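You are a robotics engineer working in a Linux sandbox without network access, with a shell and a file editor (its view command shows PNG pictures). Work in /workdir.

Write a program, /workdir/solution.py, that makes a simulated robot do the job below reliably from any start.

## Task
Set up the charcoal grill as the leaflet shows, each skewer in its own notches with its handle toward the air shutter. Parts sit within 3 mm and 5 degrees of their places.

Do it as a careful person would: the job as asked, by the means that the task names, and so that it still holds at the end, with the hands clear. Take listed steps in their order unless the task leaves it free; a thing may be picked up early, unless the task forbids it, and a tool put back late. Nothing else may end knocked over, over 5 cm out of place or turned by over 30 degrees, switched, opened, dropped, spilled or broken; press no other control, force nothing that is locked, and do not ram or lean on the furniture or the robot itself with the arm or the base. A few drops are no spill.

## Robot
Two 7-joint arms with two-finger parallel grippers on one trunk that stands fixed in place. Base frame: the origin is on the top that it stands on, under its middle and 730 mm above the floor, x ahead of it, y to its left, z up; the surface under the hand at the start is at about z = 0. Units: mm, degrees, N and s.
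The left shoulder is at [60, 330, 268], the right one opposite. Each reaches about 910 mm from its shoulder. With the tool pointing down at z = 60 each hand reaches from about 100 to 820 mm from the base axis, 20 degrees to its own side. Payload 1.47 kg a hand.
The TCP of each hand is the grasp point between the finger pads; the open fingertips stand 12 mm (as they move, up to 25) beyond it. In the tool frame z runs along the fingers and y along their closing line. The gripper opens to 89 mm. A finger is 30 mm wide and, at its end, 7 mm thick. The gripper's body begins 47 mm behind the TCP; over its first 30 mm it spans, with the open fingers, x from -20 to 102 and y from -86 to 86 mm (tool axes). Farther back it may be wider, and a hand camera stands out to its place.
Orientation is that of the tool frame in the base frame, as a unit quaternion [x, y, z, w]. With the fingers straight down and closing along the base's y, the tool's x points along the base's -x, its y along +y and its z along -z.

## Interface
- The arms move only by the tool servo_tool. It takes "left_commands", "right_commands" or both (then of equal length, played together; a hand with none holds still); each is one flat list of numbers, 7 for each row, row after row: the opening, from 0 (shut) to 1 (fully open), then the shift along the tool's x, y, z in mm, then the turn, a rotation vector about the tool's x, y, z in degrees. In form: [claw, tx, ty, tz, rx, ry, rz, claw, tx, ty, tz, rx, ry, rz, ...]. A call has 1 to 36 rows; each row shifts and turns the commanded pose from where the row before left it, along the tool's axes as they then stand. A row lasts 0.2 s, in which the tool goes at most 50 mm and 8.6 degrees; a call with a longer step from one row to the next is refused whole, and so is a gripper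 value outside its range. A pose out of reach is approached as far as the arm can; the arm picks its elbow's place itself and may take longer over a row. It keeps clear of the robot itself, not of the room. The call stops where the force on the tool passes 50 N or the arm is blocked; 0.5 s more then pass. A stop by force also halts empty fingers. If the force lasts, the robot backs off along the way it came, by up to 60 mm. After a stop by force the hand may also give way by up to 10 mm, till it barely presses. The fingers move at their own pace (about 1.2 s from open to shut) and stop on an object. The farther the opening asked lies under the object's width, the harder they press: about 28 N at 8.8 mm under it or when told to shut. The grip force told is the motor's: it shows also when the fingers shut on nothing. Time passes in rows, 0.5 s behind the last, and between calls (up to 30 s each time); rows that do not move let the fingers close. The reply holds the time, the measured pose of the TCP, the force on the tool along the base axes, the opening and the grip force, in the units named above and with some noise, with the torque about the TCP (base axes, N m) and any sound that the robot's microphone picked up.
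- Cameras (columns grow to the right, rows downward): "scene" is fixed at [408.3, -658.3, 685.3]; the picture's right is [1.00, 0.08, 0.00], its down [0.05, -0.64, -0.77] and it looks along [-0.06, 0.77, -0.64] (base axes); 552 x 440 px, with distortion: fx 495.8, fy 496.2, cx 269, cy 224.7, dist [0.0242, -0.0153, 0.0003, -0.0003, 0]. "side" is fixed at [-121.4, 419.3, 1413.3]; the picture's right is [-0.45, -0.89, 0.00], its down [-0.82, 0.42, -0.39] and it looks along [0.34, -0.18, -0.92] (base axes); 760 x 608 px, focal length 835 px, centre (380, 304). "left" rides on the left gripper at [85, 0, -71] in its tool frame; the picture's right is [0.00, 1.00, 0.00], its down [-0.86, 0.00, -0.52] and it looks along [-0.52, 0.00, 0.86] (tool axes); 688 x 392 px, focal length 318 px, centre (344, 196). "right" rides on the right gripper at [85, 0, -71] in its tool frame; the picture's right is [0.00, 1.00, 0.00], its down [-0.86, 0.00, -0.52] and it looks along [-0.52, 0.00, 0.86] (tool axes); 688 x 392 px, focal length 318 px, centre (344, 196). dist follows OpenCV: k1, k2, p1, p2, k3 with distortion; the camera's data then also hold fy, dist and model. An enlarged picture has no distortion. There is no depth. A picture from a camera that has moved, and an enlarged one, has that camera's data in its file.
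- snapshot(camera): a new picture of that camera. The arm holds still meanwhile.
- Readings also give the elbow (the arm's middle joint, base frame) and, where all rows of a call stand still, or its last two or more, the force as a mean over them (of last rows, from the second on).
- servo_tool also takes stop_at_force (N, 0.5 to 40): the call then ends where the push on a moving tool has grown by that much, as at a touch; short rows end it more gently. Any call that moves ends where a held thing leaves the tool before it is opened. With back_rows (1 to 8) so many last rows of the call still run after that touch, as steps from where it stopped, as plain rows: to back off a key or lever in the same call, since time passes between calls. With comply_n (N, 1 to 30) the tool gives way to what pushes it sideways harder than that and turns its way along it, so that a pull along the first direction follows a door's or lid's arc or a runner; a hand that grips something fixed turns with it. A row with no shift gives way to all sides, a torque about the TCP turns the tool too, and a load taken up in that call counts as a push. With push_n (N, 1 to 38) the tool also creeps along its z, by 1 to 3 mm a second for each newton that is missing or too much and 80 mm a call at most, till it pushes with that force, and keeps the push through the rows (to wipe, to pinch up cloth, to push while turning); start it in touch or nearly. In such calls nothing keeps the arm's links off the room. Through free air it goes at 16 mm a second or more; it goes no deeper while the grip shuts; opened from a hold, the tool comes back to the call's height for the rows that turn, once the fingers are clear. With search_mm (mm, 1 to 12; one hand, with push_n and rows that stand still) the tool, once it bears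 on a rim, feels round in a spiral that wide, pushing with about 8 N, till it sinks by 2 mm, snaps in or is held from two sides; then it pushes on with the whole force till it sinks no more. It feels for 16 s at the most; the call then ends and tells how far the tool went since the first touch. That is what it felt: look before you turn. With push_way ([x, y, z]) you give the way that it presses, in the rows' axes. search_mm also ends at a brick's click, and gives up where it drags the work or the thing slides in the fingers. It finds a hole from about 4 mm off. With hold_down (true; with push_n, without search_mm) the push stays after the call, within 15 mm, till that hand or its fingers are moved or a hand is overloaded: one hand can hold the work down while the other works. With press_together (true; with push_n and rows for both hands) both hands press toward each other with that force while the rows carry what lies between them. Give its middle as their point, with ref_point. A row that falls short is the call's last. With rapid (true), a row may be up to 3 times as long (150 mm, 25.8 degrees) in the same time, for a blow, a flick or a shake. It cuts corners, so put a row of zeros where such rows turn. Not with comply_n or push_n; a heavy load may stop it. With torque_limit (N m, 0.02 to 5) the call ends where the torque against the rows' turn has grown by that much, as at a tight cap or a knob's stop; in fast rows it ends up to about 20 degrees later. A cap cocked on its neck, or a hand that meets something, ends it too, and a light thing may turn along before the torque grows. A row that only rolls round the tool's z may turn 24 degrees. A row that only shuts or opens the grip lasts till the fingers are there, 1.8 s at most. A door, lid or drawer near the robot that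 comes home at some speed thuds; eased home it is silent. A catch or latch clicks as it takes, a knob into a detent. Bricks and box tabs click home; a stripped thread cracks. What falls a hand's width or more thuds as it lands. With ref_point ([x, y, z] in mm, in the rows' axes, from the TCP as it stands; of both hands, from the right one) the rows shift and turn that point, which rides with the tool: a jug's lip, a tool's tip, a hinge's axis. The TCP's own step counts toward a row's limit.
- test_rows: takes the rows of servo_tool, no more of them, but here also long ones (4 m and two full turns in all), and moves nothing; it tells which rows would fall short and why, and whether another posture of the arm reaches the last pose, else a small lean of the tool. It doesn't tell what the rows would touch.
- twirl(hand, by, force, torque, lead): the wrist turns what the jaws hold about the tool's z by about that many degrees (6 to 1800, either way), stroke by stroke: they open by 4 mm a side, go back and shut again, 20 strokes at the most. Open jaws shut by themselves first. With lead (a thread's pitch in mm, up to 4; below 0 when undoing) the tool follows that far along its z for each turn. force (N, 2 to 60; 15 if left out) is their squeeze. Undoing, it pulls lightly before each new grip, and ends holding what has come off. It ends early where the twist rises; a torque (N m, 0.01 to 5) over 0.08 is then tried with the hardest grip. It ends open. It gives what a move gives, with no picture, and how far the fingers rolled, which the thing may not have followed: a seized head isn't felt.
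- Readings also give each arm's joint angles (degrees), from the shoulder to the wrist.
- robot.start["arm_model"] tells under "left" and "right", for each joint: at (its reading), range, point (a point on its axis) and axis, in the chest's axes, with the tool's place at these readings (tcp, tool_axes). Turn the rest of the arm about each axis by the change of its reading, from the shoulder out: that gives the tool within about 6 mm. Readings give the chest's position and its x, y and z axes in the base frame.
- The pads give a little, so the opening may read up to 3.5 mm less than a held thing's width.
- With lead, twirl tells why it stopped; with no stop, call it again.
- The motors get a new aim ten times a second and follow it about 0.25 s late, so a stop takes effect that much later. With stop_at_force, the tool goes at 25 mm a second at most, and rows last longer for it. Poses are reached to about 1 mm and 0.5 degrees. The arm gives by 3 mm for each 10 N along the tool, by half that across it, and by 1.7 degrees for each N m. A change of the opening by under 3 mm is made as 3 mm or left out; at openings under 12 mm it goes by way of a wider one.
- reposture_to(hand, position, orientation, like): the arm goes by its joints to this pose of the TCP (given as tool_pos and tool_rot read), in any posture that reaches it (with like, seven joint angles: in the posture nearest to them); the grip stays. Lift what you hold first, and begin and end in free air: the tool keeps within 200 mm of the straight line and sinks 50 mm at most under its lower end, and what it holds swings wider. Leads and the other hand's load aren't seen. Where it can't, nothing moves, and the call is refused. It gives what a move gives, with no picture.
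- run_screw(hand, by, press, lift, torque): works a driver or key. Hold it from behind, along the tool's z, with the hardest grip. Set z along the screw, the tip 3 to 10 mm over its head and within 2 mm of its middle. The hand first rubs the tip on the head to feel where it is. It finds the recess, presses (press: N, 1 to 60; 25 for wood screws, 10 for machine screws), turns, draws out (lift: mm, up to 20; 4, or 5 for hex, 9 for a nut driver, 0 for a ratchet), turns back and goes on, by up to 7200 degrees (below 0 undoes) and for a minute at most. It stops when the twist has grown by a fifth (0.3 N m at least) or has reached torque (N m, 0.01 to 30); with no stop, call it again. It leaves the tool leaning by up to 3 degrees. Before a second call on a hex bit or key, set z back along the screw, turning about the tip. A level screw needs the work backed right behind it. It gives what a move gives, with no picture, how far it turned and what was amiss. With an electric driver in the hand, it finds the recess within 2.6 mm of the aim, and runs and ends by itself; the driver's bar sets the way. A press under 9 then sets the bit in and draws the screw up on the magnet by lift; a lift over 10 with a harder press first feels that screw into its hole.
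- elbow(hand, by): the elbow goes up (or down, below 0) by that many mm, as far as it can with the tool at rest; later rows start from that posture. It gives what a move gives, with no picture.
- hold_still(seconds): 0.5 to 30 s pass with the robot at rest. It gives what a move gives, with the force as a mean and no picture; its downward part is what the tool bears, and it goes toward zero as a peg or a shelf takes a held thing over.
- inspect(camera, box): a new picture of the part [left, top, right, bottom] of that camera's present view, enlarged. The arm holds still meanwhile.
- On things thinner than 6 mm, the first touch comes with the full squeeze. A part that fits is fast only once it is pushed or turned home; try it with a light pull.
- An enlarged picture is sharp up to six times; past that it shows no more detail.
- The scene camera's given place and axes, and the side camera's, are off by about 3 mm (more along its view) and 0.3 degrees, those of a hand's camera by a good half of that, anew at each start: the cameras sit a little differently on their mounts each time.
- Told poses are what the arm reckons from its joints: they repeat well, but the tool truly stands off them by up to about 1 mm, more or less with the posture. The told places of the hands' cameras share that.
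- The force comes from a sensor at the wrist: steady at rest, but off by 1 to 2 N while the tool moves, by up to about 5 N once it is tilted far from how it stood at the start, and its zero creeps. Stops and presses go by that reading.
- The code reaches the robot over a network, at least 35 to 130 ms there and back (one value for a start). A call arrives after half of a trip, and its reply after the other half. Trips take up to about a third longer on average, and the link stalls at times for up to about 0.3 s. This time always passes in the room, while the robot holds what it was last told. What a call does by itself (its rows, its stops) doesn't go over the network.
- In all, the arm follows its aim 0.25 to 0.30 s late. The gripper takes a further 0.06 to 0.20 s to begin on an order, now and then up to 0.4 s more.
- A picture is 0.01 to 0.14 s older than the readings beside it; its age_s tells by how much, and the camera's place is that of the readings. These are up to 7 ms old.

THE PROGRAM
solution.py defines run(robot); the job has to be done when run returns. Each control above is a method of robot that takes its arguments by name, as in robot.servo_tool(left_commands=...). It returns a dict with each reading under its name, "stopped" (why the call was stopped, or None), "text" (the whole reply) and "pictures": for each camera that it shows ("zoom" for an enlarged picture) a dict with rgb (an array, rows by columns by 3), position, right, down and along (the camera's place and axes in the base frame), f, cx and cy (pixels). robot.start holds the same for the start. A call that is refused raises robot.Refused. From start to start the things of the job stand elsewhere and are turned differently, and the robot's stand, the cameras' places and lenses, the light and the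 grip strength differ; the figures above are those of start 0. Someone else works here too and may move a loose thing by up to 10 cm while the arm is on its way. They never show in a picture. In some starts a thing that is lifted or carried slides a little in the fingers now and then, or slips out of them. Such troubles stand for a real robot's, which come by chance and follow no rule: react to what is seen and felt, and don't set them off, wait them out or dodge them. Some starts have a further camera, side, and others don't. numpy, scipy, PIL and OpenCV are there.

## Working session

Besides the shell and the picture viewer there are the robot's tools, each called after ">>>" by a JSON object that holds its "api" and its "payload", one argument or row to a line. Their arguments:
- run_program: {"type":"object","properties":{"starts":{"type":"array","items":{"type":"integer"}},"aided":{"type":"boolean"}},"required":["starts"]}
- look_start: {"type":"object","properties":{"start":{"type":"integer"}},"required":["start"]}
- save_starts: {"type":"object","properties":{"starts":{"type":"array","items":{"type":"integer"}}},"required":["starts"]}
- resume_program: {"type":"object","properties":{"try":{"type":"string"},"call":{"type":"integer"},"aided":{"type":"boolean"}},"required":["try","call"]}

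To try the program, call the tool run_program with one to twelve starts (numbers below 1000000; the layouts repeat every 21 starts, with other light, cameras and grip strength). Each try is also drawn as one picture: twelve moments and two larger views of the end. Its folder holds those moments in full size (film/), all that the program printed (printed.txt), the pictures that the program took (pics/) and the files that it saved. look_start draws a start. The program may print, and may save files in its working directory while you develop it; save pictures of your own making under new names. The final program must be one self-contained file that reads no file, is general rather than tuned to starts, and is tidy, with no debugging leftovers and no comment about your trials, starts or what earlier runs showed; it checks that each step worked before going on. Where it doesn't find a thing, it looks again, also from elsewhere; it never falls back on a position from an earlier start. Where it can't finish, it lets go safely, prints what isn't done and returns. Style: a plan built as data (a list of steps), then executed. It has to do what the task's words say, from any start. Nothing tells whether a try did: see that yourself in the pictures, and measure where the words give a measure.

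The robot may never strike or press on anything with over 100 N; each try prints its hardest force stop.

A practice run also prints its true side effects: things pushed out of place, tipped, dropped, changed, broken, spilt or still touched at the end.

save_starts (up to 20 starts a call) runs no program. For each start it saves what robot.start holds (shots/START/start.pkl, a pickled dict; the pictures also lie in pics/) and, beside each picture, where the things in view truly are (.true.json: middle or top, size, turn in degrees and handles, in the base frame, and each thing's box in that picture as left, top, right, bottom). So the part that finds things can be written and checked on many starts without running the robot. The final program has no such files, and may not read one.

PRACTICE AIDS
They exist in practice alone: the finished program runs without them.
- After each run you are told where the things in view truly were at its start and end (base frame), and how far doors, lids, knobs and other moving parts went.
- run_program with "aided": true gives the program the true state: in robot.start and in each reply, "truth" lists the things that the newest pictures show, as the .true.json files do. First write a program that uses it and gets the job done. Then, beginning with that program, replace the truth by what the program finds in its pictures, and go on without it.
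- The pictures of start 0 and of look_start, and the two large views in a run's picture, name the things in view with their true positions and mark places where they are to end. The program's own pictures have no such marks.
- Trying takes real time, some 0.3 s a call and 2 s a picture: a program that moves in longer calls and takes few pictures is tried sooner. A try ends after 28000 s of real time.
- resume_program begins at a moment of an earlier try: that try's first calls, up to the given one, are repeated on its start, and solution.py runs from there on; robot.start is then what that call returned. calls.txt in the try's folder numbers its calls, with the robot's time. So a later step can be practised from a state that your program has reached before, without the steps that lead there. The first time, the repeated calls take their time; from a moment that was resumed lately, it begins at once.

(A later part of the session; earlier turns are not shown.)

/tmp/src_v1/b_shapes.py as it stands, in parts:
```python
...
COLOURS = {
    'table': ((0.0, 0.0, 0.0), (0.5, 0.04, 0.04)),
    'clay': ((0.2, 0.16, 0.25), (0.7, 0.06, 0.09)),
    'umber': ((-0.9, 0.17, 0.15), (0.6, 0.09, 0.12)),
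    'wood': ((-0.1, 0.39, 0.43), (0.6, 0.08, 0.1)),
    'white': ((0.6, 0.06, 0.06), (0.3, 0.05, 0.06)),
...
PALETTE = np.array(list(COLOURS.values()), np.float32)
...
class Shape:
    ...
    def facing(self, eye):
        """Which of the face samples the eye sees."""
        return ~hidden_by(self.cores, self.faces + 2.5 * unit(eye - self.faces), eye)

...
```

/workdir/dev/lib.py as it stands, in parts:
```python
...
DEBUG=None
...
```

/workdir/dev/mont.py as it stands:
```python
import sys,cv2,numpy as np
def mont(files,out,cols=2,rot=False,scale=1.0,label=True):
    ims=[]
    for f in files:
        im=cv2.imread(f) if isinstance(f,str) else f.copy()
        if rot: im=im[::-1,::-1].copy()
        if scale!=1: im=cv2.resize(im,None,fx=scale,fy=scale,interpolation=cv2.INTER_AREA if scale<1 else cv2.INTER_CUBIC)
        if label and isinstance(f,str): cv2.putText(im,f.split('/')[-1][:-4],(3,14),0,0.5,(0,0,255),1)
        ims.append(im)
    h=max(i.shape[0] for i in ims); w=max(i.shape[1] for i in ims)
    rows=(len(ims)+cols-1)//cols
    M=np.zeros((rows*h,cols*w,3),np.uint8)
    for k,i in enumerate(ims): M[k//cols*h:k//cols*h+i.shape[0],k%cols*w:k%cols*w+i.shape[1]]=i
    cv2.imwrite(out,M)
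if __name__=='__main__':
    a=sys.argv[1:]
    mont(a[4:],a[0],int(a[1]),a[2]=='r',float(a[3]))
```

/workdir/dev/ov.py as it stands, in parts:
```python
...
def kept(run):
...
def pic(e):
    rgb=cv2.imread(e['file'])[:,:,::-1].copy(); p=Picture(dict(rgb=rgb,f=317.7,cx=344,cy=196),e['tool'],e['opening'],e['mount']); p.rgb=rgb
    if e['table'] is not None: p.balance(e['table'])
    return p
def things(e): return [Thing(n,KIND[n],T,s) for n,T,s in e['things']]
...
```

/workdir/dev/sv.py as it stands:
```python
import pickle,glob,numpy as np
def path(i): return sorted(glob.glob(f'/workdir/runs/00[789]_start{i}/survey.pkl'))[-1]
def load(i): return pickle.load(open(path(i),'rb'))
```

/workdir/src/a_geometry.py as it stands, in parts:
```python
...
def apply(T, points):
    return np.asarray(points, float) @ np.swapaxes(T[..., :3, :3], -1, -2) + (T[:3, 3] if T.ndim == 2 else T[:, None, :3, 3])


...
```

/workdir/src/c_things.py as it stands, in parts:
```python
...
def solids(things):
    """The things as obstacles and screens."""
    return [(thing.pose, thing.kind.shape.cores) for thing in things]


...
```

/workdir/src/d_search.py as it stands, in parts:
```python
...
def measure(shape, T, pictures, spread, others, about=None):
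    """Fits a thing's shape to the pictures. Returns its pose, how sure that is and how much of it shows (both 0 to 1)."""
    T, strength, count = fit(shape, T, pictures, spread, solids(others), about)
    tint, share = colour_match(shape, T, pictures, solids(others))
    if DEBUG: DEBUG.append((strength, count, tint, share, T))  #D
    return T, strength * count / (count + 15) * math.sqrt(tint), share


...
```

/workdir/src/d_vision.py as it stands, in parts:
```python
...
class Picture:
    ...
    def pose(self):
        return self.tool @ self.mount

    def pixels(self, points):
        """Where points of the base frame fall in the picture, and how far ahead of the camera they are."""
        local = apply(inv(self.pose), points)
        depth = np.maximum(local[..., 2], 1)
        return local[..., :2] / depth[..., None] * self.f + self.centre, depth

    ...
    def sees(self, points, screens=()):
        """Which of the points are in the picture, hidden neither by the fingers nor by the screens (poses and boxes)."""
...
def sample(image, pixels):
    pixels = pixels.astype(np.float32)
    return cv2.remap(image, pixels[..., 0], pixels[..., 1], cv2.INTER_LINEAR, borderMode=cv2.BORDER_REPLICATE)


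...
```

```bash
cd /workdir; for r in 016_start0 016_start12 016_start16; do echo $r; grep -E "choose|in hand|grill \[-?[ 0-9.]+ +-?[0-9]+\.[0-9]* +-?[0-9]\.[0-9]* +-?[0-9]|lowered|felt|PLACED|TROUBLE" runs/$r/log.txt | sed -E 's/ +/ /g' | cut -c1-130; done | head -220
```

```text
016_start0
[68 148s] choose air shutter left 1 0 cost 1.6 pick [ 0.1 10. ] put [1.5 0.2]
[91 186s] in hand [-0.17 0.01 -0.21 -0. 0.18 0. ] 0.26 [-0.19 0.01 -0.08 0. 0.24 0. ] 0.33 [-0.1 0. -1.1]
[98 197s] in hand [-0.18 0.03 -0.01 -0.01 0.5 0.01] 0.37 [-0.08 0.03 -0.26 -0.01 -1.17 0.01] 0.41 [ 0.3 0.1 -1.1]
[98 197s] grill [ 0.14 0.85 -0.03 0.01 0. -0.09] 0.29
[101 203s] in hand [-0.08 0.04 -0.28 -0.01 -1.12 0.01] 0.4 [-0.08 0.04 -0.27 -0.01 -1.16 0.01] 0.4 [ 0.3 0.1 -1.2]
[101 203s] grill [ 0.15 -0.08 -0.1 0. -0. 0.04] 0.29
[107 212s] lowered [-0.85 -0.04 -1.65 -0.2 0.17 0.37] [ 0.4 0. -1.2] [-0.02 -0.02 -0.04]
[122 241s] PLACED air shutter into its guides [-0.12 -0.3 -0.24 0.53 -0.01 0.22] 0.19 1.0
[132 259s] choose grate left 5 0 cost 0.0 pick [ 0. inf] put [0. 0.]
[150 287s] in hand [-0.53 -0.02 0.18 -0.06 0.39 0.04] 0.25 [-0.55 -0.01 0.2 -0.07 0.39 0.04] 0.25 [-0.1 0. -5.3]
[156 297s] in hand [-0.55 -0.08 0.27 -0.09 0.33 -0.02] 0.24 [-0.55 -0.08 0.27 -0.09 0.33 -0.02] 0.24 [-0.1 0.1 -5.2]
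[156 297s] grill [-0.05 -0.35 -0.28 -0.05 -0. 0.14] 0.26
[159 300s] in hand [-0.58 -0.12 0.24 -0.1 0.47 -0.01] 0.22 [-0.58 -0.13 0.23 -0.1 0.48 -0.01] 0.22 [-0.1 0.2 -5.1]
[159 300s] grill [ 0.02 0.1 0.18 -0.02 -0.01 -0.03] 0.18
[162 312s] lowered [ 0.19 -0.13 -1.07 0.04 -0.08 -0.16] [ 0. -0.1 -5.1] [ 0.01 -0.01 0. ]
[172 325s] PLACED grate onto the ledges [-0.64 -0.91 0.42 -0.01 0.13 -0.17] 0.22 0.97
[179 335s] choose charcoal stick right 5 0 cost 0.4 pick [0. 0.] put [0.4 0.4]
[199 371s] in hand [ 0.03 0.02 -0.48 -0. -0.04 0.01] 0.25 [ 0.25 0.02 -1.36 -0. 0.63 0.01] 0.28 [-0.2 -0.5 0.1]
[204 381s] in hand [-0.07 0.04 -0.48 -0. -0.21 0.01] 0.18 [-0.13 0.04 -0.27 -0. -0.47 0.01] 0.18 [-0.6 -0.3 0.1]
[204 381s] grill [ 0.13 0.47 -0.36 0.01 -0. -0.06] 0.36
[207 386s] in hand [-0.17 0.03 -0.45 -0. -0.13 0. ] 0.11 [-2.71 0.09 1.7 -0. 2.21 0.04] 0.1 [-0.7 -0.5 -0.1]
[207 386s] grill [ 0.15 0.12 -0.37 0.02 -0.03 0.03] 0.35
[209 390s] lowered [-0.78 -0.96 0.38 -0.13 -0.04 0.02] [-0.8 -0.1 0.8] [ 0.03 -0.12 -0.01]
[222 413s] PLACED first charcoal stick onto the grate [-0.29 -0.23 0.28 -0.18 -0.09 0.23] 0.22 1.0
[232 429s] choose charcoal stick right 5 0 cost 0.4 pick [0. 0.] put [0.4 0.4]
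[247 456s] in hand [-0.21 0.04 -0.17 -0. 0.3 0.02] 0.26 [-0.24 0.04 -0.44 -0. 0.8 0.02] 0.26 [-0.6 -0.6 -0.2]
[252 463s] in hand [-0.36 0.07 0.02 -0. -0. 0.03] 0.15 [-0.62 0.05 0.72 -0. -0.74 0.02] 0.16 [-0.3 -0.7 -0.5]
[252 463s] grill [-0.08 0.02 -0.23 0. 0. 0.05] 0.3
[255 469s] in hand [-0.49 0.04 0.19 -0. 0.22 0.01] 0.13 [-0.73 0.04 0.54 -0. 0.27 0.01] 0.13 [-0.4 -0.6 0.1]
[255 469s] grill [-0.24 -0.14 -0.47 -0. 0. 0.02] 0.23
[257 472s] lowered [-0.58 -0.2 -0.27 0.28 0.1 -0.04] [-1. -0.9 2.6] [-0.05 -0.08 -0.03]
[272 500s] PLACED second charcoal stick onto the grate [ 0.22 -0.62 0.67 -0.05 -0.09 -0.15] 0.26 1.0
[279 510s] choose rail left 0 0 cost 0.7 pick [0.7 inf] put [0. 0.]
[295 536s] in hand [ 0.37 -0.03 0.28 -0. -0.27 -0.01] 0.44 [ 0.24 -0.04 0.97 -0.01 -0.73 -0.02] 0.44 [ 0. -0.1 -2.6]
[300 544s] in hand [ 0.38 0.08 0.29 -0.04 -0.28 0.07] 0.4 [ 0.37 0.08 0.33 -0.04 -0.31 0.07] 0.4 [ 0. -0.1 -2.5]
[300 544s] grill [-0.15 -0.03 0.31 -0. -0. -0.04] 0.32
[303 549s] in hand [ 0.38 0.1 0.16 -0.07 -0.15 0.06] 0.39 [ 0.52 0.12 -0.45 -0.08 0.28 0.08] 0.4 [ 0. -0.2 -2.3]
[303 549s] grill [ 0.19 0.03 0.11 -0.03 -0.02 0.02] 0.3
[309 556s] lowered [ 0.41 -0.17 -0.39 0.42 -0.19 0.06] [-0.1 -0.3 -0.9] [ 0.18 -0.06 -0.02]
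[319 569s] PLACED back rail into its brackets [1.01 0.18 0.34 0.56 0.08 0.06] 0.3 1.0
[326 580s] choose rail left 5 0 cost 0.6 pick [0.6 inf] put [0. 0.]
[341 606s] in hand [ 0.39 0.01 0.11 -0. -0.38 -0.01] 0.34 [ 0.39 -0. 0.39 -0.01 -0.63 -0.01] 0.34 [ 0. -0.2 -2.6]
[347 615s] in hand [ 0.4 0.03 0.08 -0.03 -0.39 -0.01] 0.27 [ 0.43 0.03 0. -0.03 -0.31 -0.01] 0.27 [ 0. -0.3 -2.4]
[347 615s] grill [-0.24 0.51 0.54 -0.01 -0. 0.16] 0.21
[350 620s] in hand [ 0.41 0.01 0.04 -0.06 -0.3 -0.01] 0.24 [ 0.5 0.02 -0.29 -0.06 -0.12 -0.01] 0.24 [ 0. -0.2 -2.5]
[350 620s] grill [-0.43 -0.09 0.36 0.01 0. 0.06] 0.24
[352 625s] lowered [ 0.19 0.35 -0.48 0.04 -0.34 0.02] [-0.1 -0.2 -2.1] [ 0.04 -0.06 -0.02]
[365 645s] PLACED front rail into its brackets [ 0.21 -1.01 0.29 -0.4 0.06 0.07] 0.19 1.0
[376 668s] choose chicken skewer left 4 0 cost 3.2 pick [0.9 1. ] put [0.4 1.1]
[394 696s] in hand [ 0.65 0. 0.29 -0. -0.65 0. ] 0.07 [ 1.02 0.01 0.12 0. -0.81 0.01] 0.08 [-0.2 -0.3 -0.4]
[399 703s] in hand [ 0.72 0.01 0.34 -0. -0.67 0. ] 0.07 [ 0.7 0.01 0.73 0. -0.21 0.01] 0.06 [ 0. -0.3 -0.4]
[399 703s] grill [-0.04 -0.21 0.02 0. -0. -0.18] 0.09
[418 739s] in hand [ 0.69 0. 0.32 -0. -0.57 0. ] 0.07 [ 2.94 0.02 1.51 0. -3.37 0.01] 0.02 [ 0.2 -0.2 -0.2]
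[418 739s] grill [-0.17 0.22 -0.01 -0. -0. -0.16] 0.1
[421 744s] in hand [ 0.63 0.01 0.33 -0. -0.43 0. ] 0.07 [ 0.64 0. 0.77 -0. 0.2 0. ] 0.06 [ 0.1 -0.3 -0.2]
[421 744s] grill [ 0.35 -0.06 0.04 -0. 0.01 0.04] 0.15
[427 752s] lowered [ 0.18 0.64 0.95 0.41 -0.11 0.17] [-0.5 0. 1.1] [ 0.01 -0.09 -0.02]
[437 765s] PLACED chicken skewer into the left notches [ 0.08 0.35 -0.27 0.03 0.05 -0.14] 0.28 1.0
[444 774s] choose pepper skewer right 2 0 cost 3.0 pick [10. 1.1] put [0.1 0.1]
[463 807s] in hand [-0.03 0.01 0.02 -0. 0.08 -0.01] 0.22 [ 0.09 0.02 0.2 -0. 0.58 0. ] 0.22 [-1. -1. -0.4]
[469 818s] in hand [ 0.06 0.01 0.02 -0. 0.05 -0. ] 0.11 [ 0.45 0.01 -0.31 -0. 0.37 -0. ] 0.12 [ 0.1 -1.2 -0.1]
[469 818s] grill [ 0.05 1.52 -0.54 -0. 0. 0.13] 0.1
[472 823s] in hand [-0.12 0.01 0.13 0. 0.1 0.01] 0.1 [ 0.41 0.02 -0.19 0. 0.3 0.02] 0.1 [ 0.3 -0.8 0.1]
[472 823s] grill [ 0.03 -0.01 -0.3 0.01 -0. 0.01] 0.09
[491 860s] in hand [-0.17 -0. 0.18 -0. 0.13 -0. ] 0.11 [ 0.37 0.02 -0.27 0. 0.5 0.02] 0.12 [ 0.3 -0.8 0.1]
[491 860s] grill [ 0.17 1.19 -0.42 -0. 0. 0.04] 0.12
[494 865s] in hand [-0.13 0.01 0.23 0. 0.13 0.01] 0.1 [-0.43 0.01 0.73 0. 0.23 0.01] 0.1 [-0.3 -0.9 0. ]
[494 865s] grill [-0.01 0.01 -0.21 0. 0. 0.04] 0.09
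[498 871s] lowered [ 0.38 0.12 1.23 0.32 0.12 -0.27] [-0.2 -1.4 1.4] [ 0.15 -0.04 -0.05]
[511 893s] PLACED pepper skewer into the middle notches [ 0.18 -0.32 -0.22 0. 0.05 0.48] 0.33 1.0
[518 903s] choose meatball skewer right 50 0 cost 0.0 pick [0. 0.] put [0. 0.]
[536 936s] in hand [-0.89 -0.01 -0.55 -0. 0.35 0.01] 0.1 [-1.63 -0.01 -0.84 -0. 2.41 0.02] 0.12 [-0.4 -1.1 0. ]
[541 944s] in hand [-1.28 -0.06 -0.63 0. 0.83 0.02] 0.11 [-2.25 -0.06 -0.66 -0. 2.47 0.02] 0.13 [-0.4 -1.2 0.1]
[541 944s] grill [ 0.27 0.68 -0.24 0.02 -0. -0.09] 0.2
[544 950s] in hand [-1.54 -0.08 -0.69 0. 1.14 0.02] 0.1 [-1.93 -0.08 -0.51 0. 2.2 0.03] 0.12 [-0.2 -1.3 0.2]
[544 950s] grill [ 0.01 0.25 -0.11 0.05 0. 0.03] 0.17
[546 954s] lowered [-0.83 0.2 0.55 0.01 -0.16 0.06] [-0.4 -1.4 1. ] [ 0.14 -0.09 -0.02]
[560 977s] PLACED meatball skewer into the right notches [-0.38 -1.85 0.21 -0.2 0.06 0.1 ] 0.43 1.0
016_start12
[63 136s] choose air shutter left 0 0 cost inf pick [12.6 12.6] put [0.8 2. ]
[81 168s] in hand [0.45 0.07 0.82 0. 0.41 0.06] 0.24 [0.44 0.07 0.89 0.01 0.45 0.06] 0.24 [-0.6 0.4 -1.7]
[93 193s] lowered [ 0.61 0.84 -0.37 0.08 0.15 0.19] [0.8 0. 0.6] [-0.07 0.08 0.02]
[109 220s] choose air shutter left 1 0 cost 0.9 pick [0.1 0.3] put [0.8 2. ]
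[130 259s] in hand [ 0.05 0.01 -0.27 -0. -0.46 0. ] 0.21 [-0.15 0.01 0.09 0. 2.61 -0. ] 0.13 [ 0.7 0. -0.3]
[137 272s] in hand [ 0.17 0.03 -0.25 -0.01 -0.63 0.01] 0.28 [ 0.51 0.02 -0.54 -0.01 -0.63 0.01] 0.27 [0.5 0. 1.4]
[137 272s] grill [-0.05 0.71 -0.03 0.03 0. 0.09] 0.2
[140 278s] in hand [ 0.26 0.04 -0.16 -0.02 -0.7 0.02] 0.27 [ 0.31 0.04 -0.2 -0.02 -0.7 0.02] 0.27 [0.5 0.1 1.4]
[140 278s] grill [-0.64 -0.08 0.01 0.02 -0. -0.01] 0.22
[145 283s] lowered [-0.35 0.54 16.78 0.11 0.03 -0.14] [-0.3 1.5 2.5] [-0.22 0.06 0.02]
[146 284s] lowered [-0.45 0.64 16.88 0.11 0.03 -0.14] [0. 1.6 3.2] [-0.21 0.07 -0.01]
[147 291s] felt [ 1.15 0.78 -5.75 1.9 -0.89 0.92] [0.8 0.7 1.9] [-0.28 0.03 0.04]
[157 305s] PLACED air shutter into its guides [ 0.02 -0.84 -0.23 0.6 0.03 0.01] 0.16 1.0
[164 313s] choose grate left 0 0 cost 0.3 pick [0.2 inf] put [0.1 0. ]
[181 341s] in hand [-0.01 0.03 0.38 -0.03 0.24 0.02] 0.32 [-0.08 0.04 0.5 0. 0.19 0.04] 0.33 [ 0.3 0. -5.5]
[187 350s] in hand [-0.02 0.11 0.74 -0.01 0.04 0.12] 0.23 [-0.03 0.11 0.76 -0.01 0.03 0.12] 0.23 [ 0.3 0. -5.3]
[187 350s] grill [ 0.24 -0.14 -0.03 -0.01 0. -0.04] 0.21
[190 354s] in hand [-0.03 0.18 0.79 0.03 -0.04 0.14] 0.22 [-0.03 0.19 0.79 0.03 -0.03 0.15] 0.22 [ 0.4 0. -5.2]
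[190 354s] grill [-0.12 -0.14 -0.34 -0.02 0.01 0. ] 0.14
[197 369s] lowered [ 0.83 0.79 -0.66 0.19 -0.19 -0.15] [ 0.3 0.2 -5.2] [-0.03 0.05 -0.01]
[207 382s] PLACED grate onto the ledges [ 1.41 0.43 -0.62 -0.02 -0.34 -0.43] 0.26 1.0
[217 398s] choose charcoal stick right 0 0 cost 0.4 pick [0.2 0. ] put [0.4 0.4]
[236 426s] in hand [ 0.6 0.04 0.27 -0. 0.13 0.02] 0.28 [ 0.66 0.05 0.1 -0. 0.52 0.02] 0.28 [-0.3 0.4 -1.2]
[242 438s] in hand [ 0.55 0.07 0.32 -0. 0.08 0.03] 0.27 [ 0.46 0.06 0.58 -0. -0.12 0.02] 0.27 [ 0.2 0.4 -0.7]
[242 438s] grill [-0.29 0.77 -0.14 -0.01 -0.01 -0.04] 0.35
[245 443s] in hand [ 0.49 0.08 0.4 -0. 0.06 0.03] 0.19 [ 0.4 0.08 0.6 -0. -0.04 0.03] 0.19 [ 0.1 0.6 -0.8]
[245 443s] grill [-0.07 0.01 -0.06 -0. -0. 0.01] 0.28
[247 447s] lowered [ 0.47 0.28 0.81 -0.43 -0.09 -0.05] [0. 0. 0.4] [-0.01 0.04 -0.01]
[260 470s] PLACED first charcoal stick onto the grate [ 0.29 -0.46 0.68 -0.02 0.1 -0.05] 0.2 1.0
[271 490s] choose charcoal stick right 0 0 cost 0.4 pick [0.8 0. ] put [0.8 0.4]
[287 518s] in hand [ 0.27 0.05 0.35 -0. 0.05 0.02] 0.28 [ 0.08 0.04 0.78 -0. 0.25 0.02] 0.29 [ 0.1 0. -1.1]
[293 527s] in hand [ 0. 0.06 0.59 -0. -0.04 0.02] 0.29 [-0.33 0.06 1.37 -0. -0.38 0.02] 0.31 [-0.1 0.3 -0.9]
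[293 527s] grill [ 0. 0.96 -0.22 -0. -0.04 -0.08] 0.49
[296 533s] in hand [ 0.03 0.07 0.83 -0. -0.07 0.03] 0.17 [-1.39 0.07 3.22 -0. 3.54 0.02] 0.18 [-0.1 0.1 -1.1]
[296 533s] grill [ 0.01 -0.09 -0.03 -0.02 -0.05 -0.03] 0.48
[301 539s] lowered [ 0.48 0.38 0.12 -0.11 0.04 -0.21] [ 0. 0.5 -0.1] [-0.04 0. -0.01]
[312 555s] PLACED second charcoal stick onto the grate [ 0.31 -0.73 -0.11 -0.01 -0.06 -0.2 ] 0.2 1.0
[329 584s] choose rail left 5 0 cost 0.0 pick [0. 0.8] put [0. 0.]
[344 611s] in hand [ 0.11 0.03 -0. 0. 0.03 0.04] 0.24 [ 0.29 -0.02 -0.95 0. 0.71 -0.03] 0.24 [ 0. 0.1 -2.7]
[349 619s] in hand [ 0.18 -0. -0.06 0. -0.2 -0. ] 0.26 [ 0.19 -0. -0.07 0. -0.28 -0. ] 0.25 [ 0.4 0.1 -2.6]
[349 619s] grill [ 0.58 -1.04 0.04 0.03 -0. 0.07] 0.23
[352 624s] in hand [ 0.23 0.05 -0.13 0. -0.14 0.06] 0.22 [ 0.32 0.05 -0.53 0. 0.12 0.05] 0.22 [ 0.2 0. -2.5]
[352 624s] grill [ 0.09 -0.1 0.04 0.03 -0.02 -0.03] 0.22
[355 628s] lowered [ 0.38 0.02 5.17 0.22 -0.33 0.05] [ 0.9 -0.1 -2.7] [ 0.01 -0.07 -0.02]
[356 630s] lowered [ 0.12 -0.48 0.97 -0.24 -0.22 0.05] [ 2.1 -0.7 0.6] [-0.04 -0.16 -0.05]
[366 643s] PLACED back rail into its brackets [-0.39 -0.13 -0.12 -0.14 -0.14 0.06] 0.13 1.0
[373 652s] choose rail left 5 0 cost 1.1 pick [1. 3.1] put [0. 0.]
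[391 680s] in hand [-0.15 0.06 0.15 0. 0.32 0.05] 0.29 [-0.22 0.06 0.46 0. 0.19 0.05] 0.29 [ 0.3 0. -2.6]
[396 687s] in hand [-0.15 0. 0.19 0. 0.03 -0. ] 0.27 [-0.31 0. 0.86 0. -0.02 -0. ] 0.27 [ 0.3 0.3 -2.7]
[396 687s] grill [ 0.34 -0.31 -0.33 0.02 -0. -0.11] 0.24
[399 692s] in hand [-0.14 0.07 0.09 0. 0.14 0.06] 0.24 [-0.04 0.06 -0.46 0. 0.5 0.05] 0.25 [ 0.3 0. -2.5]
[399 692s] grill [ 0.15 0.1 -0.13 0.02 -0.01 0.14] 0.24
[405 699s] lowered [-0.07 0.06 8.96 0.06 0.41 -0.13] [ 0.2 0.1 -2.5] [-0.03 0.01 -0.02]
[406 702s] lowered [ 0.88 0.42 0.77 -0.04 -0.62 -0.13] [ 0.1 0. -1.9] [-0.01 -0.02 -0.02]
[416 714s] PLACED front rail into its brackets [ 0.08 0.43 0.74 0.31 -0.1 -0.05] 0.2 0.98
[424 724s] choose chicken skewer left 2 0 cost 1.4 pick [0.2 0.8] put [0.1 0.9]
[439 750s] in hand [ 0.07 0.01 -0.02 0. 0.01 0. ] 0.07 [ 0.38 0.01 -0.08 0. 0.34 0.01] 0.06 [-0.2 0. -0.8]
[445 760s] in hand [ 0.03 -0.03 0. -0. 0.05 -0.02] 0.15 [ 1.01 -0.03 -0.09 0. -0.14 -0.01] 0.14 [0.5 0.1 0.5]
[445 760s] grill [-0.52 0.46 0.03 -0. -0. 0.12] 0.23
[448 765s] in hand [-0.03 -0.02 -0. -0. 0.13 -0.02] 0.16 [ 0.96 -0.03 -0.03 0. 0.09 -0.01] 0.16 [0.2 0.1 0.8]
[448 765s] grill [-0.1 0.04 0.13 -0. 0.01 0.09] 0.25
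[450 769s] lowered [-0.19 0.55 0.13 0.18 0.14 -0.24] [-0.4 0.4 1.8] [-0.14 0.02 -0.06]
[460 782s] PLACED chicken skewer into the left notches [ 0.28 1.14 -0.05 0.15 -0.11 0.2 ] 0.35 1.0
[469 796s] choose pepper skewer left 0 0 cost 0.2 pick [0. 0.9] put [0.2 1.8]
[490 834s] in hand [ 0.63 0.06 0.33 -0. -0.55 0.04] 0.26 [ 0.6 0.06 0.76 0. -1.31 0.03] 0.26 [ 0.4 -0.1 -0.4]
[496 843s] in hand [ 0.7 0.02 0.48 -0. -0.79 0.03] 0.3 [ 0.5 0.02 0.92 -0. -1.22 0.03] 0.3 [ 0.2 0. -0.4]
[496 843s] grill [ 0.25 0.36 0.24 -0.01 0. -0.12] 0.26
[499 848s] in hand [ 0.53 -0.01 0.55 -0. -0.83 0.02] 0.29 [ 0.29 -0. 1.11 -0. -1.14 0.04] 0.31 [ 0.2 0.1 -0.2]
[499 848s] grill [ 0.06 -0.08 0.09 0. 0. -0.02] 0.25
[501 852s] lowered [-0.13 0.55 0.64 0.55 -0.37 -0.01] [0. 0.6 2.3] [-0.35 0.02 -0.03]
[510 864s] PLACED pepper skewer into the middle notches [ 1.24 0.74 -0.7 0.02 -0.08 0.05] 0.35 1.0
[516 873s] choose meatball skewer right 55 0 cost 0.1 pick [0. 0.1] put [0.1 0. ]
[535 908s] TROUBLE the fingers missed the meatball skewer
[549 933s] choose meatball skewer left 50 0 cost 0.2 pick [0. 1.2] put [0.1 1.2]
[550 937s] TROUBLE the left arm has no free way
[608 1027s] TROUBLE the meatball skewer is not to be seen
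[671 1149s] TROUBLE the meatball skewer is not to be seen
[683 1184s] choose meatball skewer left 52 0 cost 2.4 pick [1. 1.2] put [1.2 1.2]
[696 1206s] TROUBLE the fingers missed the meatball skewer
[757 1300s] TROUBLE the meatball skewer is not to be seen
[769 1337s] choose meatball skewer right 56 0 cost 2.5 pick [2. 1.2] put [2.2 1.2]
[788 1371s] TROUBLE the fingers missed the meatball skewer
[853 1476s] TROUBLE the meatball skewer is not to be seen
016_start16
[56 121s] choose air shutter left 2 0 cost 2.6 pick [1.5 0.8] put [0.2 1.4]
[75 156s] in hand [ 0.08 -0.01 -0.05 -0. 0.37 0. ] 0.29 [ 0.4 -0.01 -0.44 0. 0.44 -0. ] 0.16 [ 0.3 0.1 -0.8]
[83 168s] in hand [-0.02 -0.01 -0.34 -0. 0.6 0. ] 0.25 [ 0.55 -0.01 -0.97 0. 0.73 -0. ] 0.25 [-0.2 -1.2 -1.4]
[83 168s] grill [-0.4 0.4 0.02 -0.02 -0. 0.1 ] 0.36
[86 174s] in hand [-0.17 -0.01 -0.14 0. 2.46 0. ] 0.14 [-1.71 -0.01 -1.18 -0. 1.82 0. ] 0.08 [ 0.1 -1.1 -1.6]
[86 174s] grill [-0.2 0.07 0.12 -0. 0. 0.03] 0.26
[91 179s] lowered [-0.1 0.29 19.68 0.09 0.2 -0.09] [ 0.1 -0.9 0.4] [ 0.18 -0.03 -0.06]
[92 180s] lowered [-0.1 0.29 19.68 0.09 0.2 -0.09] [ 0. -0.9 0.9] [ 0.22 -0.03 -0.07]
[93 187s] felt [-0.81 2.04 -3.62 0.67 -0.1 0.5 ] [-0.4 -1.5 0.8] [ 0.1 -0.07 -0.08]
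[105 203s] PLACED air shutter into its guides [ 0.17 -0.73 -0.8 0.7 -0.04 -0.35] 0.2 1.0
[115 224s] choose grate left 2 0 cost 0.4 pick [0.2 0.5] put [0. 0.]
[135 259s] in hand [ 0.07 -0.04 -0.41 0.03 0.11 0.03] 0.29 [ 0.08 -0.03 -0.47 0.03 0.15 0.02] 0.29 [ 0.1 0.2 -4.7]
[141 269s] in hand [-0.4 -0.04 0. -0.06 0.21 0.04] 0.27 [ 0.36 -0.05 -0.54 -0.04 -0.02 0.04] 0.27 [ 0.1 0.6 -4.4]
[141 269s] grill [ 0.45 0.28 0.03 -0. -0. 0.1 ] 0.24
[144 272s] in hand [-0.4 0.01 0.09 -0.08 0.13 0.02] 0.28 [-0.4 0.02 0.08 -0.08 0.14 0.02] 0.28 [ 0.1 0.7 -4.4]
[144 272s] grill [ 0.03 -0.14 0.24 0.01 0.03 -0. ] 0.18
[148 284s] lowered [ 0.02 0.75 0.14 0.22 -0.16 0.02] [-0.1 0.3 -4.5] [-0.05 0.07 -0.03]
[160 305s] PLACED grate onto the ledges [-0.23 1.26 -1.19 -0.24 0.02 0.02] 0.19 0.97
[166 314s] choose charcoal stick right 5 0 cost 0.4 pick [inf 0.] put [0.4 0.4]
[183 338s] in hand [ 0.34 0.06 0.53 -0. -0.33 0.04] 0.23 [ 0.15 0.09 1.53 0. -1.29 0.06] 0.25 [ 0.2 0.1 -0.7]
[188 346s] in hand [ 0.18 0.11 0.63 -0. -0.22 0.06] 0.13 [-0.92 0.1 3.31 0. -2.54 0.07] 0.18 [ 0.4 0.5 -0.8]
[188 346s] grill [-0.52 0.11 0.36 0. 0.07 -0.02] 0.33
[191 351s] in hand [-1.28 0.07 2.74 -0. -2.57 0.06] 0.13 [-0.98 0.06 1.89 0. -2.78 0.06] 0.15 [ 0.2 -0.2 -0.8]
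[191 351s] grill [-0.01 -0.06 -0.09 -0.01 0.06 0.06] 0.33
[194 355s] lowered [-0.09 -0.1 4.61 0.08 0.19 0.02] [ 0.3 0.1 -0.1] [ 0.04 -0.01 -0.03]
[195 357s] lowered [-0.18 -0.2 4.51 0.08 0.18 0.18] [0.1 0.1 0.4] [ 0.02 0. -0.01]
[196 359s] TROUBLE the right hand cannot bring the charcoal stick there
[207 380s] lowered [-0.08 -1.48 5.49 0.02 -0.16 0.05] [0.2 0.1 0.6] [-0.03 0.02 -0.01]
[208 381s] lowered [ 0.62 -1.07 5.5 -0.3 0.48 0.07] [0.4 0. 0.1] [-0.01 0.05 -0.02]
[221 404s] choose charcoal stick left 7 0 cost 1.0 pick [0.2 1. ] put [0.4 1.4]
[236 426s] in hand [-0. 0.02 -0.06 0. 0.19 0.01] 0.23 [ 0.06 0.01 -0.29 -0. 0.44 0.01] 0.23 [0.2 0. 0.4]
[242 435s] in hand [-0.11 0.02 -0.11 -0. 0.48 0. ] 0.18 [-0.08 0.02 -0.32 -0. 0.78 0. ] 0.18 [ 0.4 -0.1 0.5]
[242 435s] grill [ 0.7 0.51 -0.13 0. -0.01 -0.09] 0.27
[245 440s] in hand [-0.08 0. -0.08 -0. 0.35 -0.01] 0.16 [-0.22 0.02 0.13 -0. 0.17 -0. ] 0.17 [0. 0. 0.5]
[245 440s] grill [ 0.31 -0.05 0.08 0.01 -0.01 -0.02] 0.24
[251 447s] lowered [ 0.33 -0.62 -0.58 0.2 -0.15 -0.36] [0.1 0. 3.3] [-0.08 0.07 0. ]
[264 471s] PLACED first charcoal stick onto the grate [-0.87 -1.53 -0.23 -0.05 0.06 0.03] 0.23 1.0
[270 479s] choose charcoal stick right 5 0 cost 0.5 pick [inf 0.] put [0.4 0.5]
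[284 500s] in hand [ 0.08 0.1 0.29 -0. -0.23 0.06] 0.21 [-0.06 0.1 1.1 0. -1.13 0.06] 0.23 [ 0. 0.4 -0.9]
[289 507s] in hand [-0.34 0.03 0.43 -0. -0.34 0.02] 0.21 [-0.88 0.11 2.51 0. -2.42 0.08] 0.26 [ 0.1 0.4 -0.8]
[289 507s] grill [ 0.63 0.13 0.35 -0. -0.08 0.06] 0.39
[292 513s] in hand [-0.38 -0.01 0.88 -0. -0.1 -0. ] 0.12 [ 4.59 0.05 3.92 0. -0.95 0.03] 0.12 [-0.2 0.2 -0.4]
[292 513s] grill [-0.16 -0.04 -0.02 -0.01 -0.08 -0.01] 0.42
[298 520s] lowered [ 0.4 0.83 -0.06 0.23 -0.24 0.04] [0.1 0.3 0.3] [-0.04 -0.02 -0.01]
[307 532s] PLACED second charcoal stick onto the grate [-0.81 1.59 -0.7 0.04 0.12 0.07] 0.23 1.0
[317 548s] choose rail left 5 0 cost 0.0 pick [0. 0.] put [0. 0.]
[335 575s] in hand [ 0.11 -0.05 0.19 -0. 0.61 -0.05] 0.27 [ 0.19 -0.06 -0.29 -0. 1.02 -0.06] 0.27 [ 0. 0.4 -2. ]
[340 583s] in hand [ 0.14 -0.01 0.32 -0. 0.57 -0.01] 0.3 [-0.13 0.06 1.88 0.01 -0.51 0.02] 0.31 [ 0.2 0.5 -1.8]
[340 583s] grill [-1.1 0.51 0.41 -0.04 0.02 0.1 ] 0.3
[343 588s] in hand [ 0.14 -0.03 0.34 -0. 0.57 -0.04] 0.32 [ 0.14 -0.03 0.36 -0. 0.49 -0.04] 0.32 [ 0.4 0.5 -2.3]
[343 588s] grill [-0.43 0.12 0.41 -0.07 0.05 0.02] 0.3
[345 592s] lowered [-0.52 -0.1 4.3 -0.29 -0.16 -0.11] [ 0.7 -0.4 -1.1] [-0.09 0.02 0.03]
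[346 594s] lowered [-0.71 -0.21 3.5 -0.14 0.01 -0.11] [ 0.6 -0.9 -1. ] [0. 0.02 0.01]
[347 597s] felt [-2.36 -0.16 -1.36 -0.08 2.61 -0.1 ] [ 0.8 -0.3 -1.3] [-0.18 0.03 0.07]
[359 615s] PLACED back rail into its brackets [-0.1 -0.04 0.14 0.04 0.1 -0.09] 0.21 1.0
[420 709s] TROUBLE the rail is not to be seen
```

```bash
cd /workdir; dev/py dev/ov.py 016_start0 394 399 421 469 472 544; cat > dev/a.py <<'EOF'
from ov import *
import lib
for run,calls in (('016_start0',(394,399,421,469,472,544,207)),('016_start12',(439,445,448,499))):
  K=kept(run)
  for c in calls:
    e=min(K,key=lambda e:abs(e['call']-c)); p=pic(e); th=things(e)
    for t in (th[0],th[e['load']]):
        lib.DEBUG=[0]; others=[o for o in th if o is not t]; S=t.kind.shape
        T,s,sh=measure(S,t.pose,[p],(1,1,1,.2,.2,.5),others)
        pts=apply(T,S.faces); f=S.facing(apply(inv(T),p.pose[:3,3])); seen=np.flatnonzero(f)[p.sees(pts[f],solids(others))]
        if not len(seen): continue
        C=sample(p.colour,p.pixels(pts[seen])[0][None])[0]; k=np.bincount(S.face_colours[seen]).argmax()
        print(c,t.name[:7],round(s,2),np.round(lib.DEBUG[1][:4],2),list(COLOURS)[k],np.median(C[S.face_colours[seen]==k],0),PALETTE[k,0])
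EOF
dev/py dev/a.py
```

```text
394 chicken 0.05 [ 0.13 25.    0.39  0.5 ] chicken [-0.56  0.5   0.62] [-0.15  0.52  0.74]
399 grill 0.09 [ 0.25 89.    0.17  0.07] clay [-0.66  0.13  0.42] [0.2  0.16 0.25]
399 chicken 0.06 [ 0.17 23.    0.37  0.48] chicken [-0.56  0.49  0.61] [-0.15  0.52  0.74]
421 grill 0.16 [  0.32 116.     0.3    0.21] clay [-0.9   0.19  0.33] [0.2  0.16 0.25]
421 chicken 0.07 [ 0.19 23.    0.37  0.48] chicken [-0.59  0.5   0.6 ] [-0.15  0.52  0.74]
469 grill 0.11 [  0.26 161.     0.22   0.16] clay [-1.21  0.21  0.4 ] [0.2  0.16 0.25]
469 pepper  0.11 [ 0.24 44.    0.4   0.47] pepper [-1.12 -0.43  0.89] [-0.45 -0.52  0.88]
472 grill 0.03 [  0.16 138.     0.05   0.11] clay [-1.46  0.22  0.46] [0.2  0.16 0.25]
472 pepper  0.1 [ 0.24 44.    0.33  0.47] pepper [-1.26 -0.43  0.93] [-0.45 -0.52  0.88]
544 grill 0.14 [  0.31 564.     0.21   0.18] clay [-1.24  0.13  0.44] [0.2  0.16 0.25]
544 meatbal 0.11 [ 0.31 47.    0.2   0.76] bamboo [-0.38  0.23  0.43] [0.3  0.15 0.28]
207 grill 0.33 [  0.49 414.     0.48   0.32] clay [-0.09  0.16  0.29] [0.2  0.16 0.25]
207 charcoa 0.1 [ 0.23 34.    0.39  0.85] coal [-1.39  0.06  0.05] [-0.85  0.04 -0.01]
439 chicken 0.06 [ 0.17 34.    0.29  0.45] chicken [-0.75  0.48  0.6 ] [-0.15  0.52  0.74]
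445 grill 0.23 [  0.39 127.     0.43   0.16] clay [-0.06  0.12  0.21] [0.2  0.16 0.25]
445 chicken 0.15 [ 0.27 38.    0.62  0.45] chicken [-0.2   0.48  0.65] [-0.15  0.52  0.74]
448 grill 0.24 [  0.39 123.     0.45   0.11] clay [0.05 0.11 0.2 ] [0.2  0.16 0.25]
448 chicken 0.16 [ 0.29 38.    0.61  0.45] chicken [-0.31  0.49  0.68] [-0.15  0.52  0.74]
499 grill 0.21 [  0.33 161.     0.48   0.17] clay [-0.04  0.13  0.23] [0.2  0.16 0.25]
499 pepper  0.3 [ 0.46 48.    0.74  0.4 ] pepper [-0.25 -0.57  0.86] [-0.45 -0.52  0.88]
```

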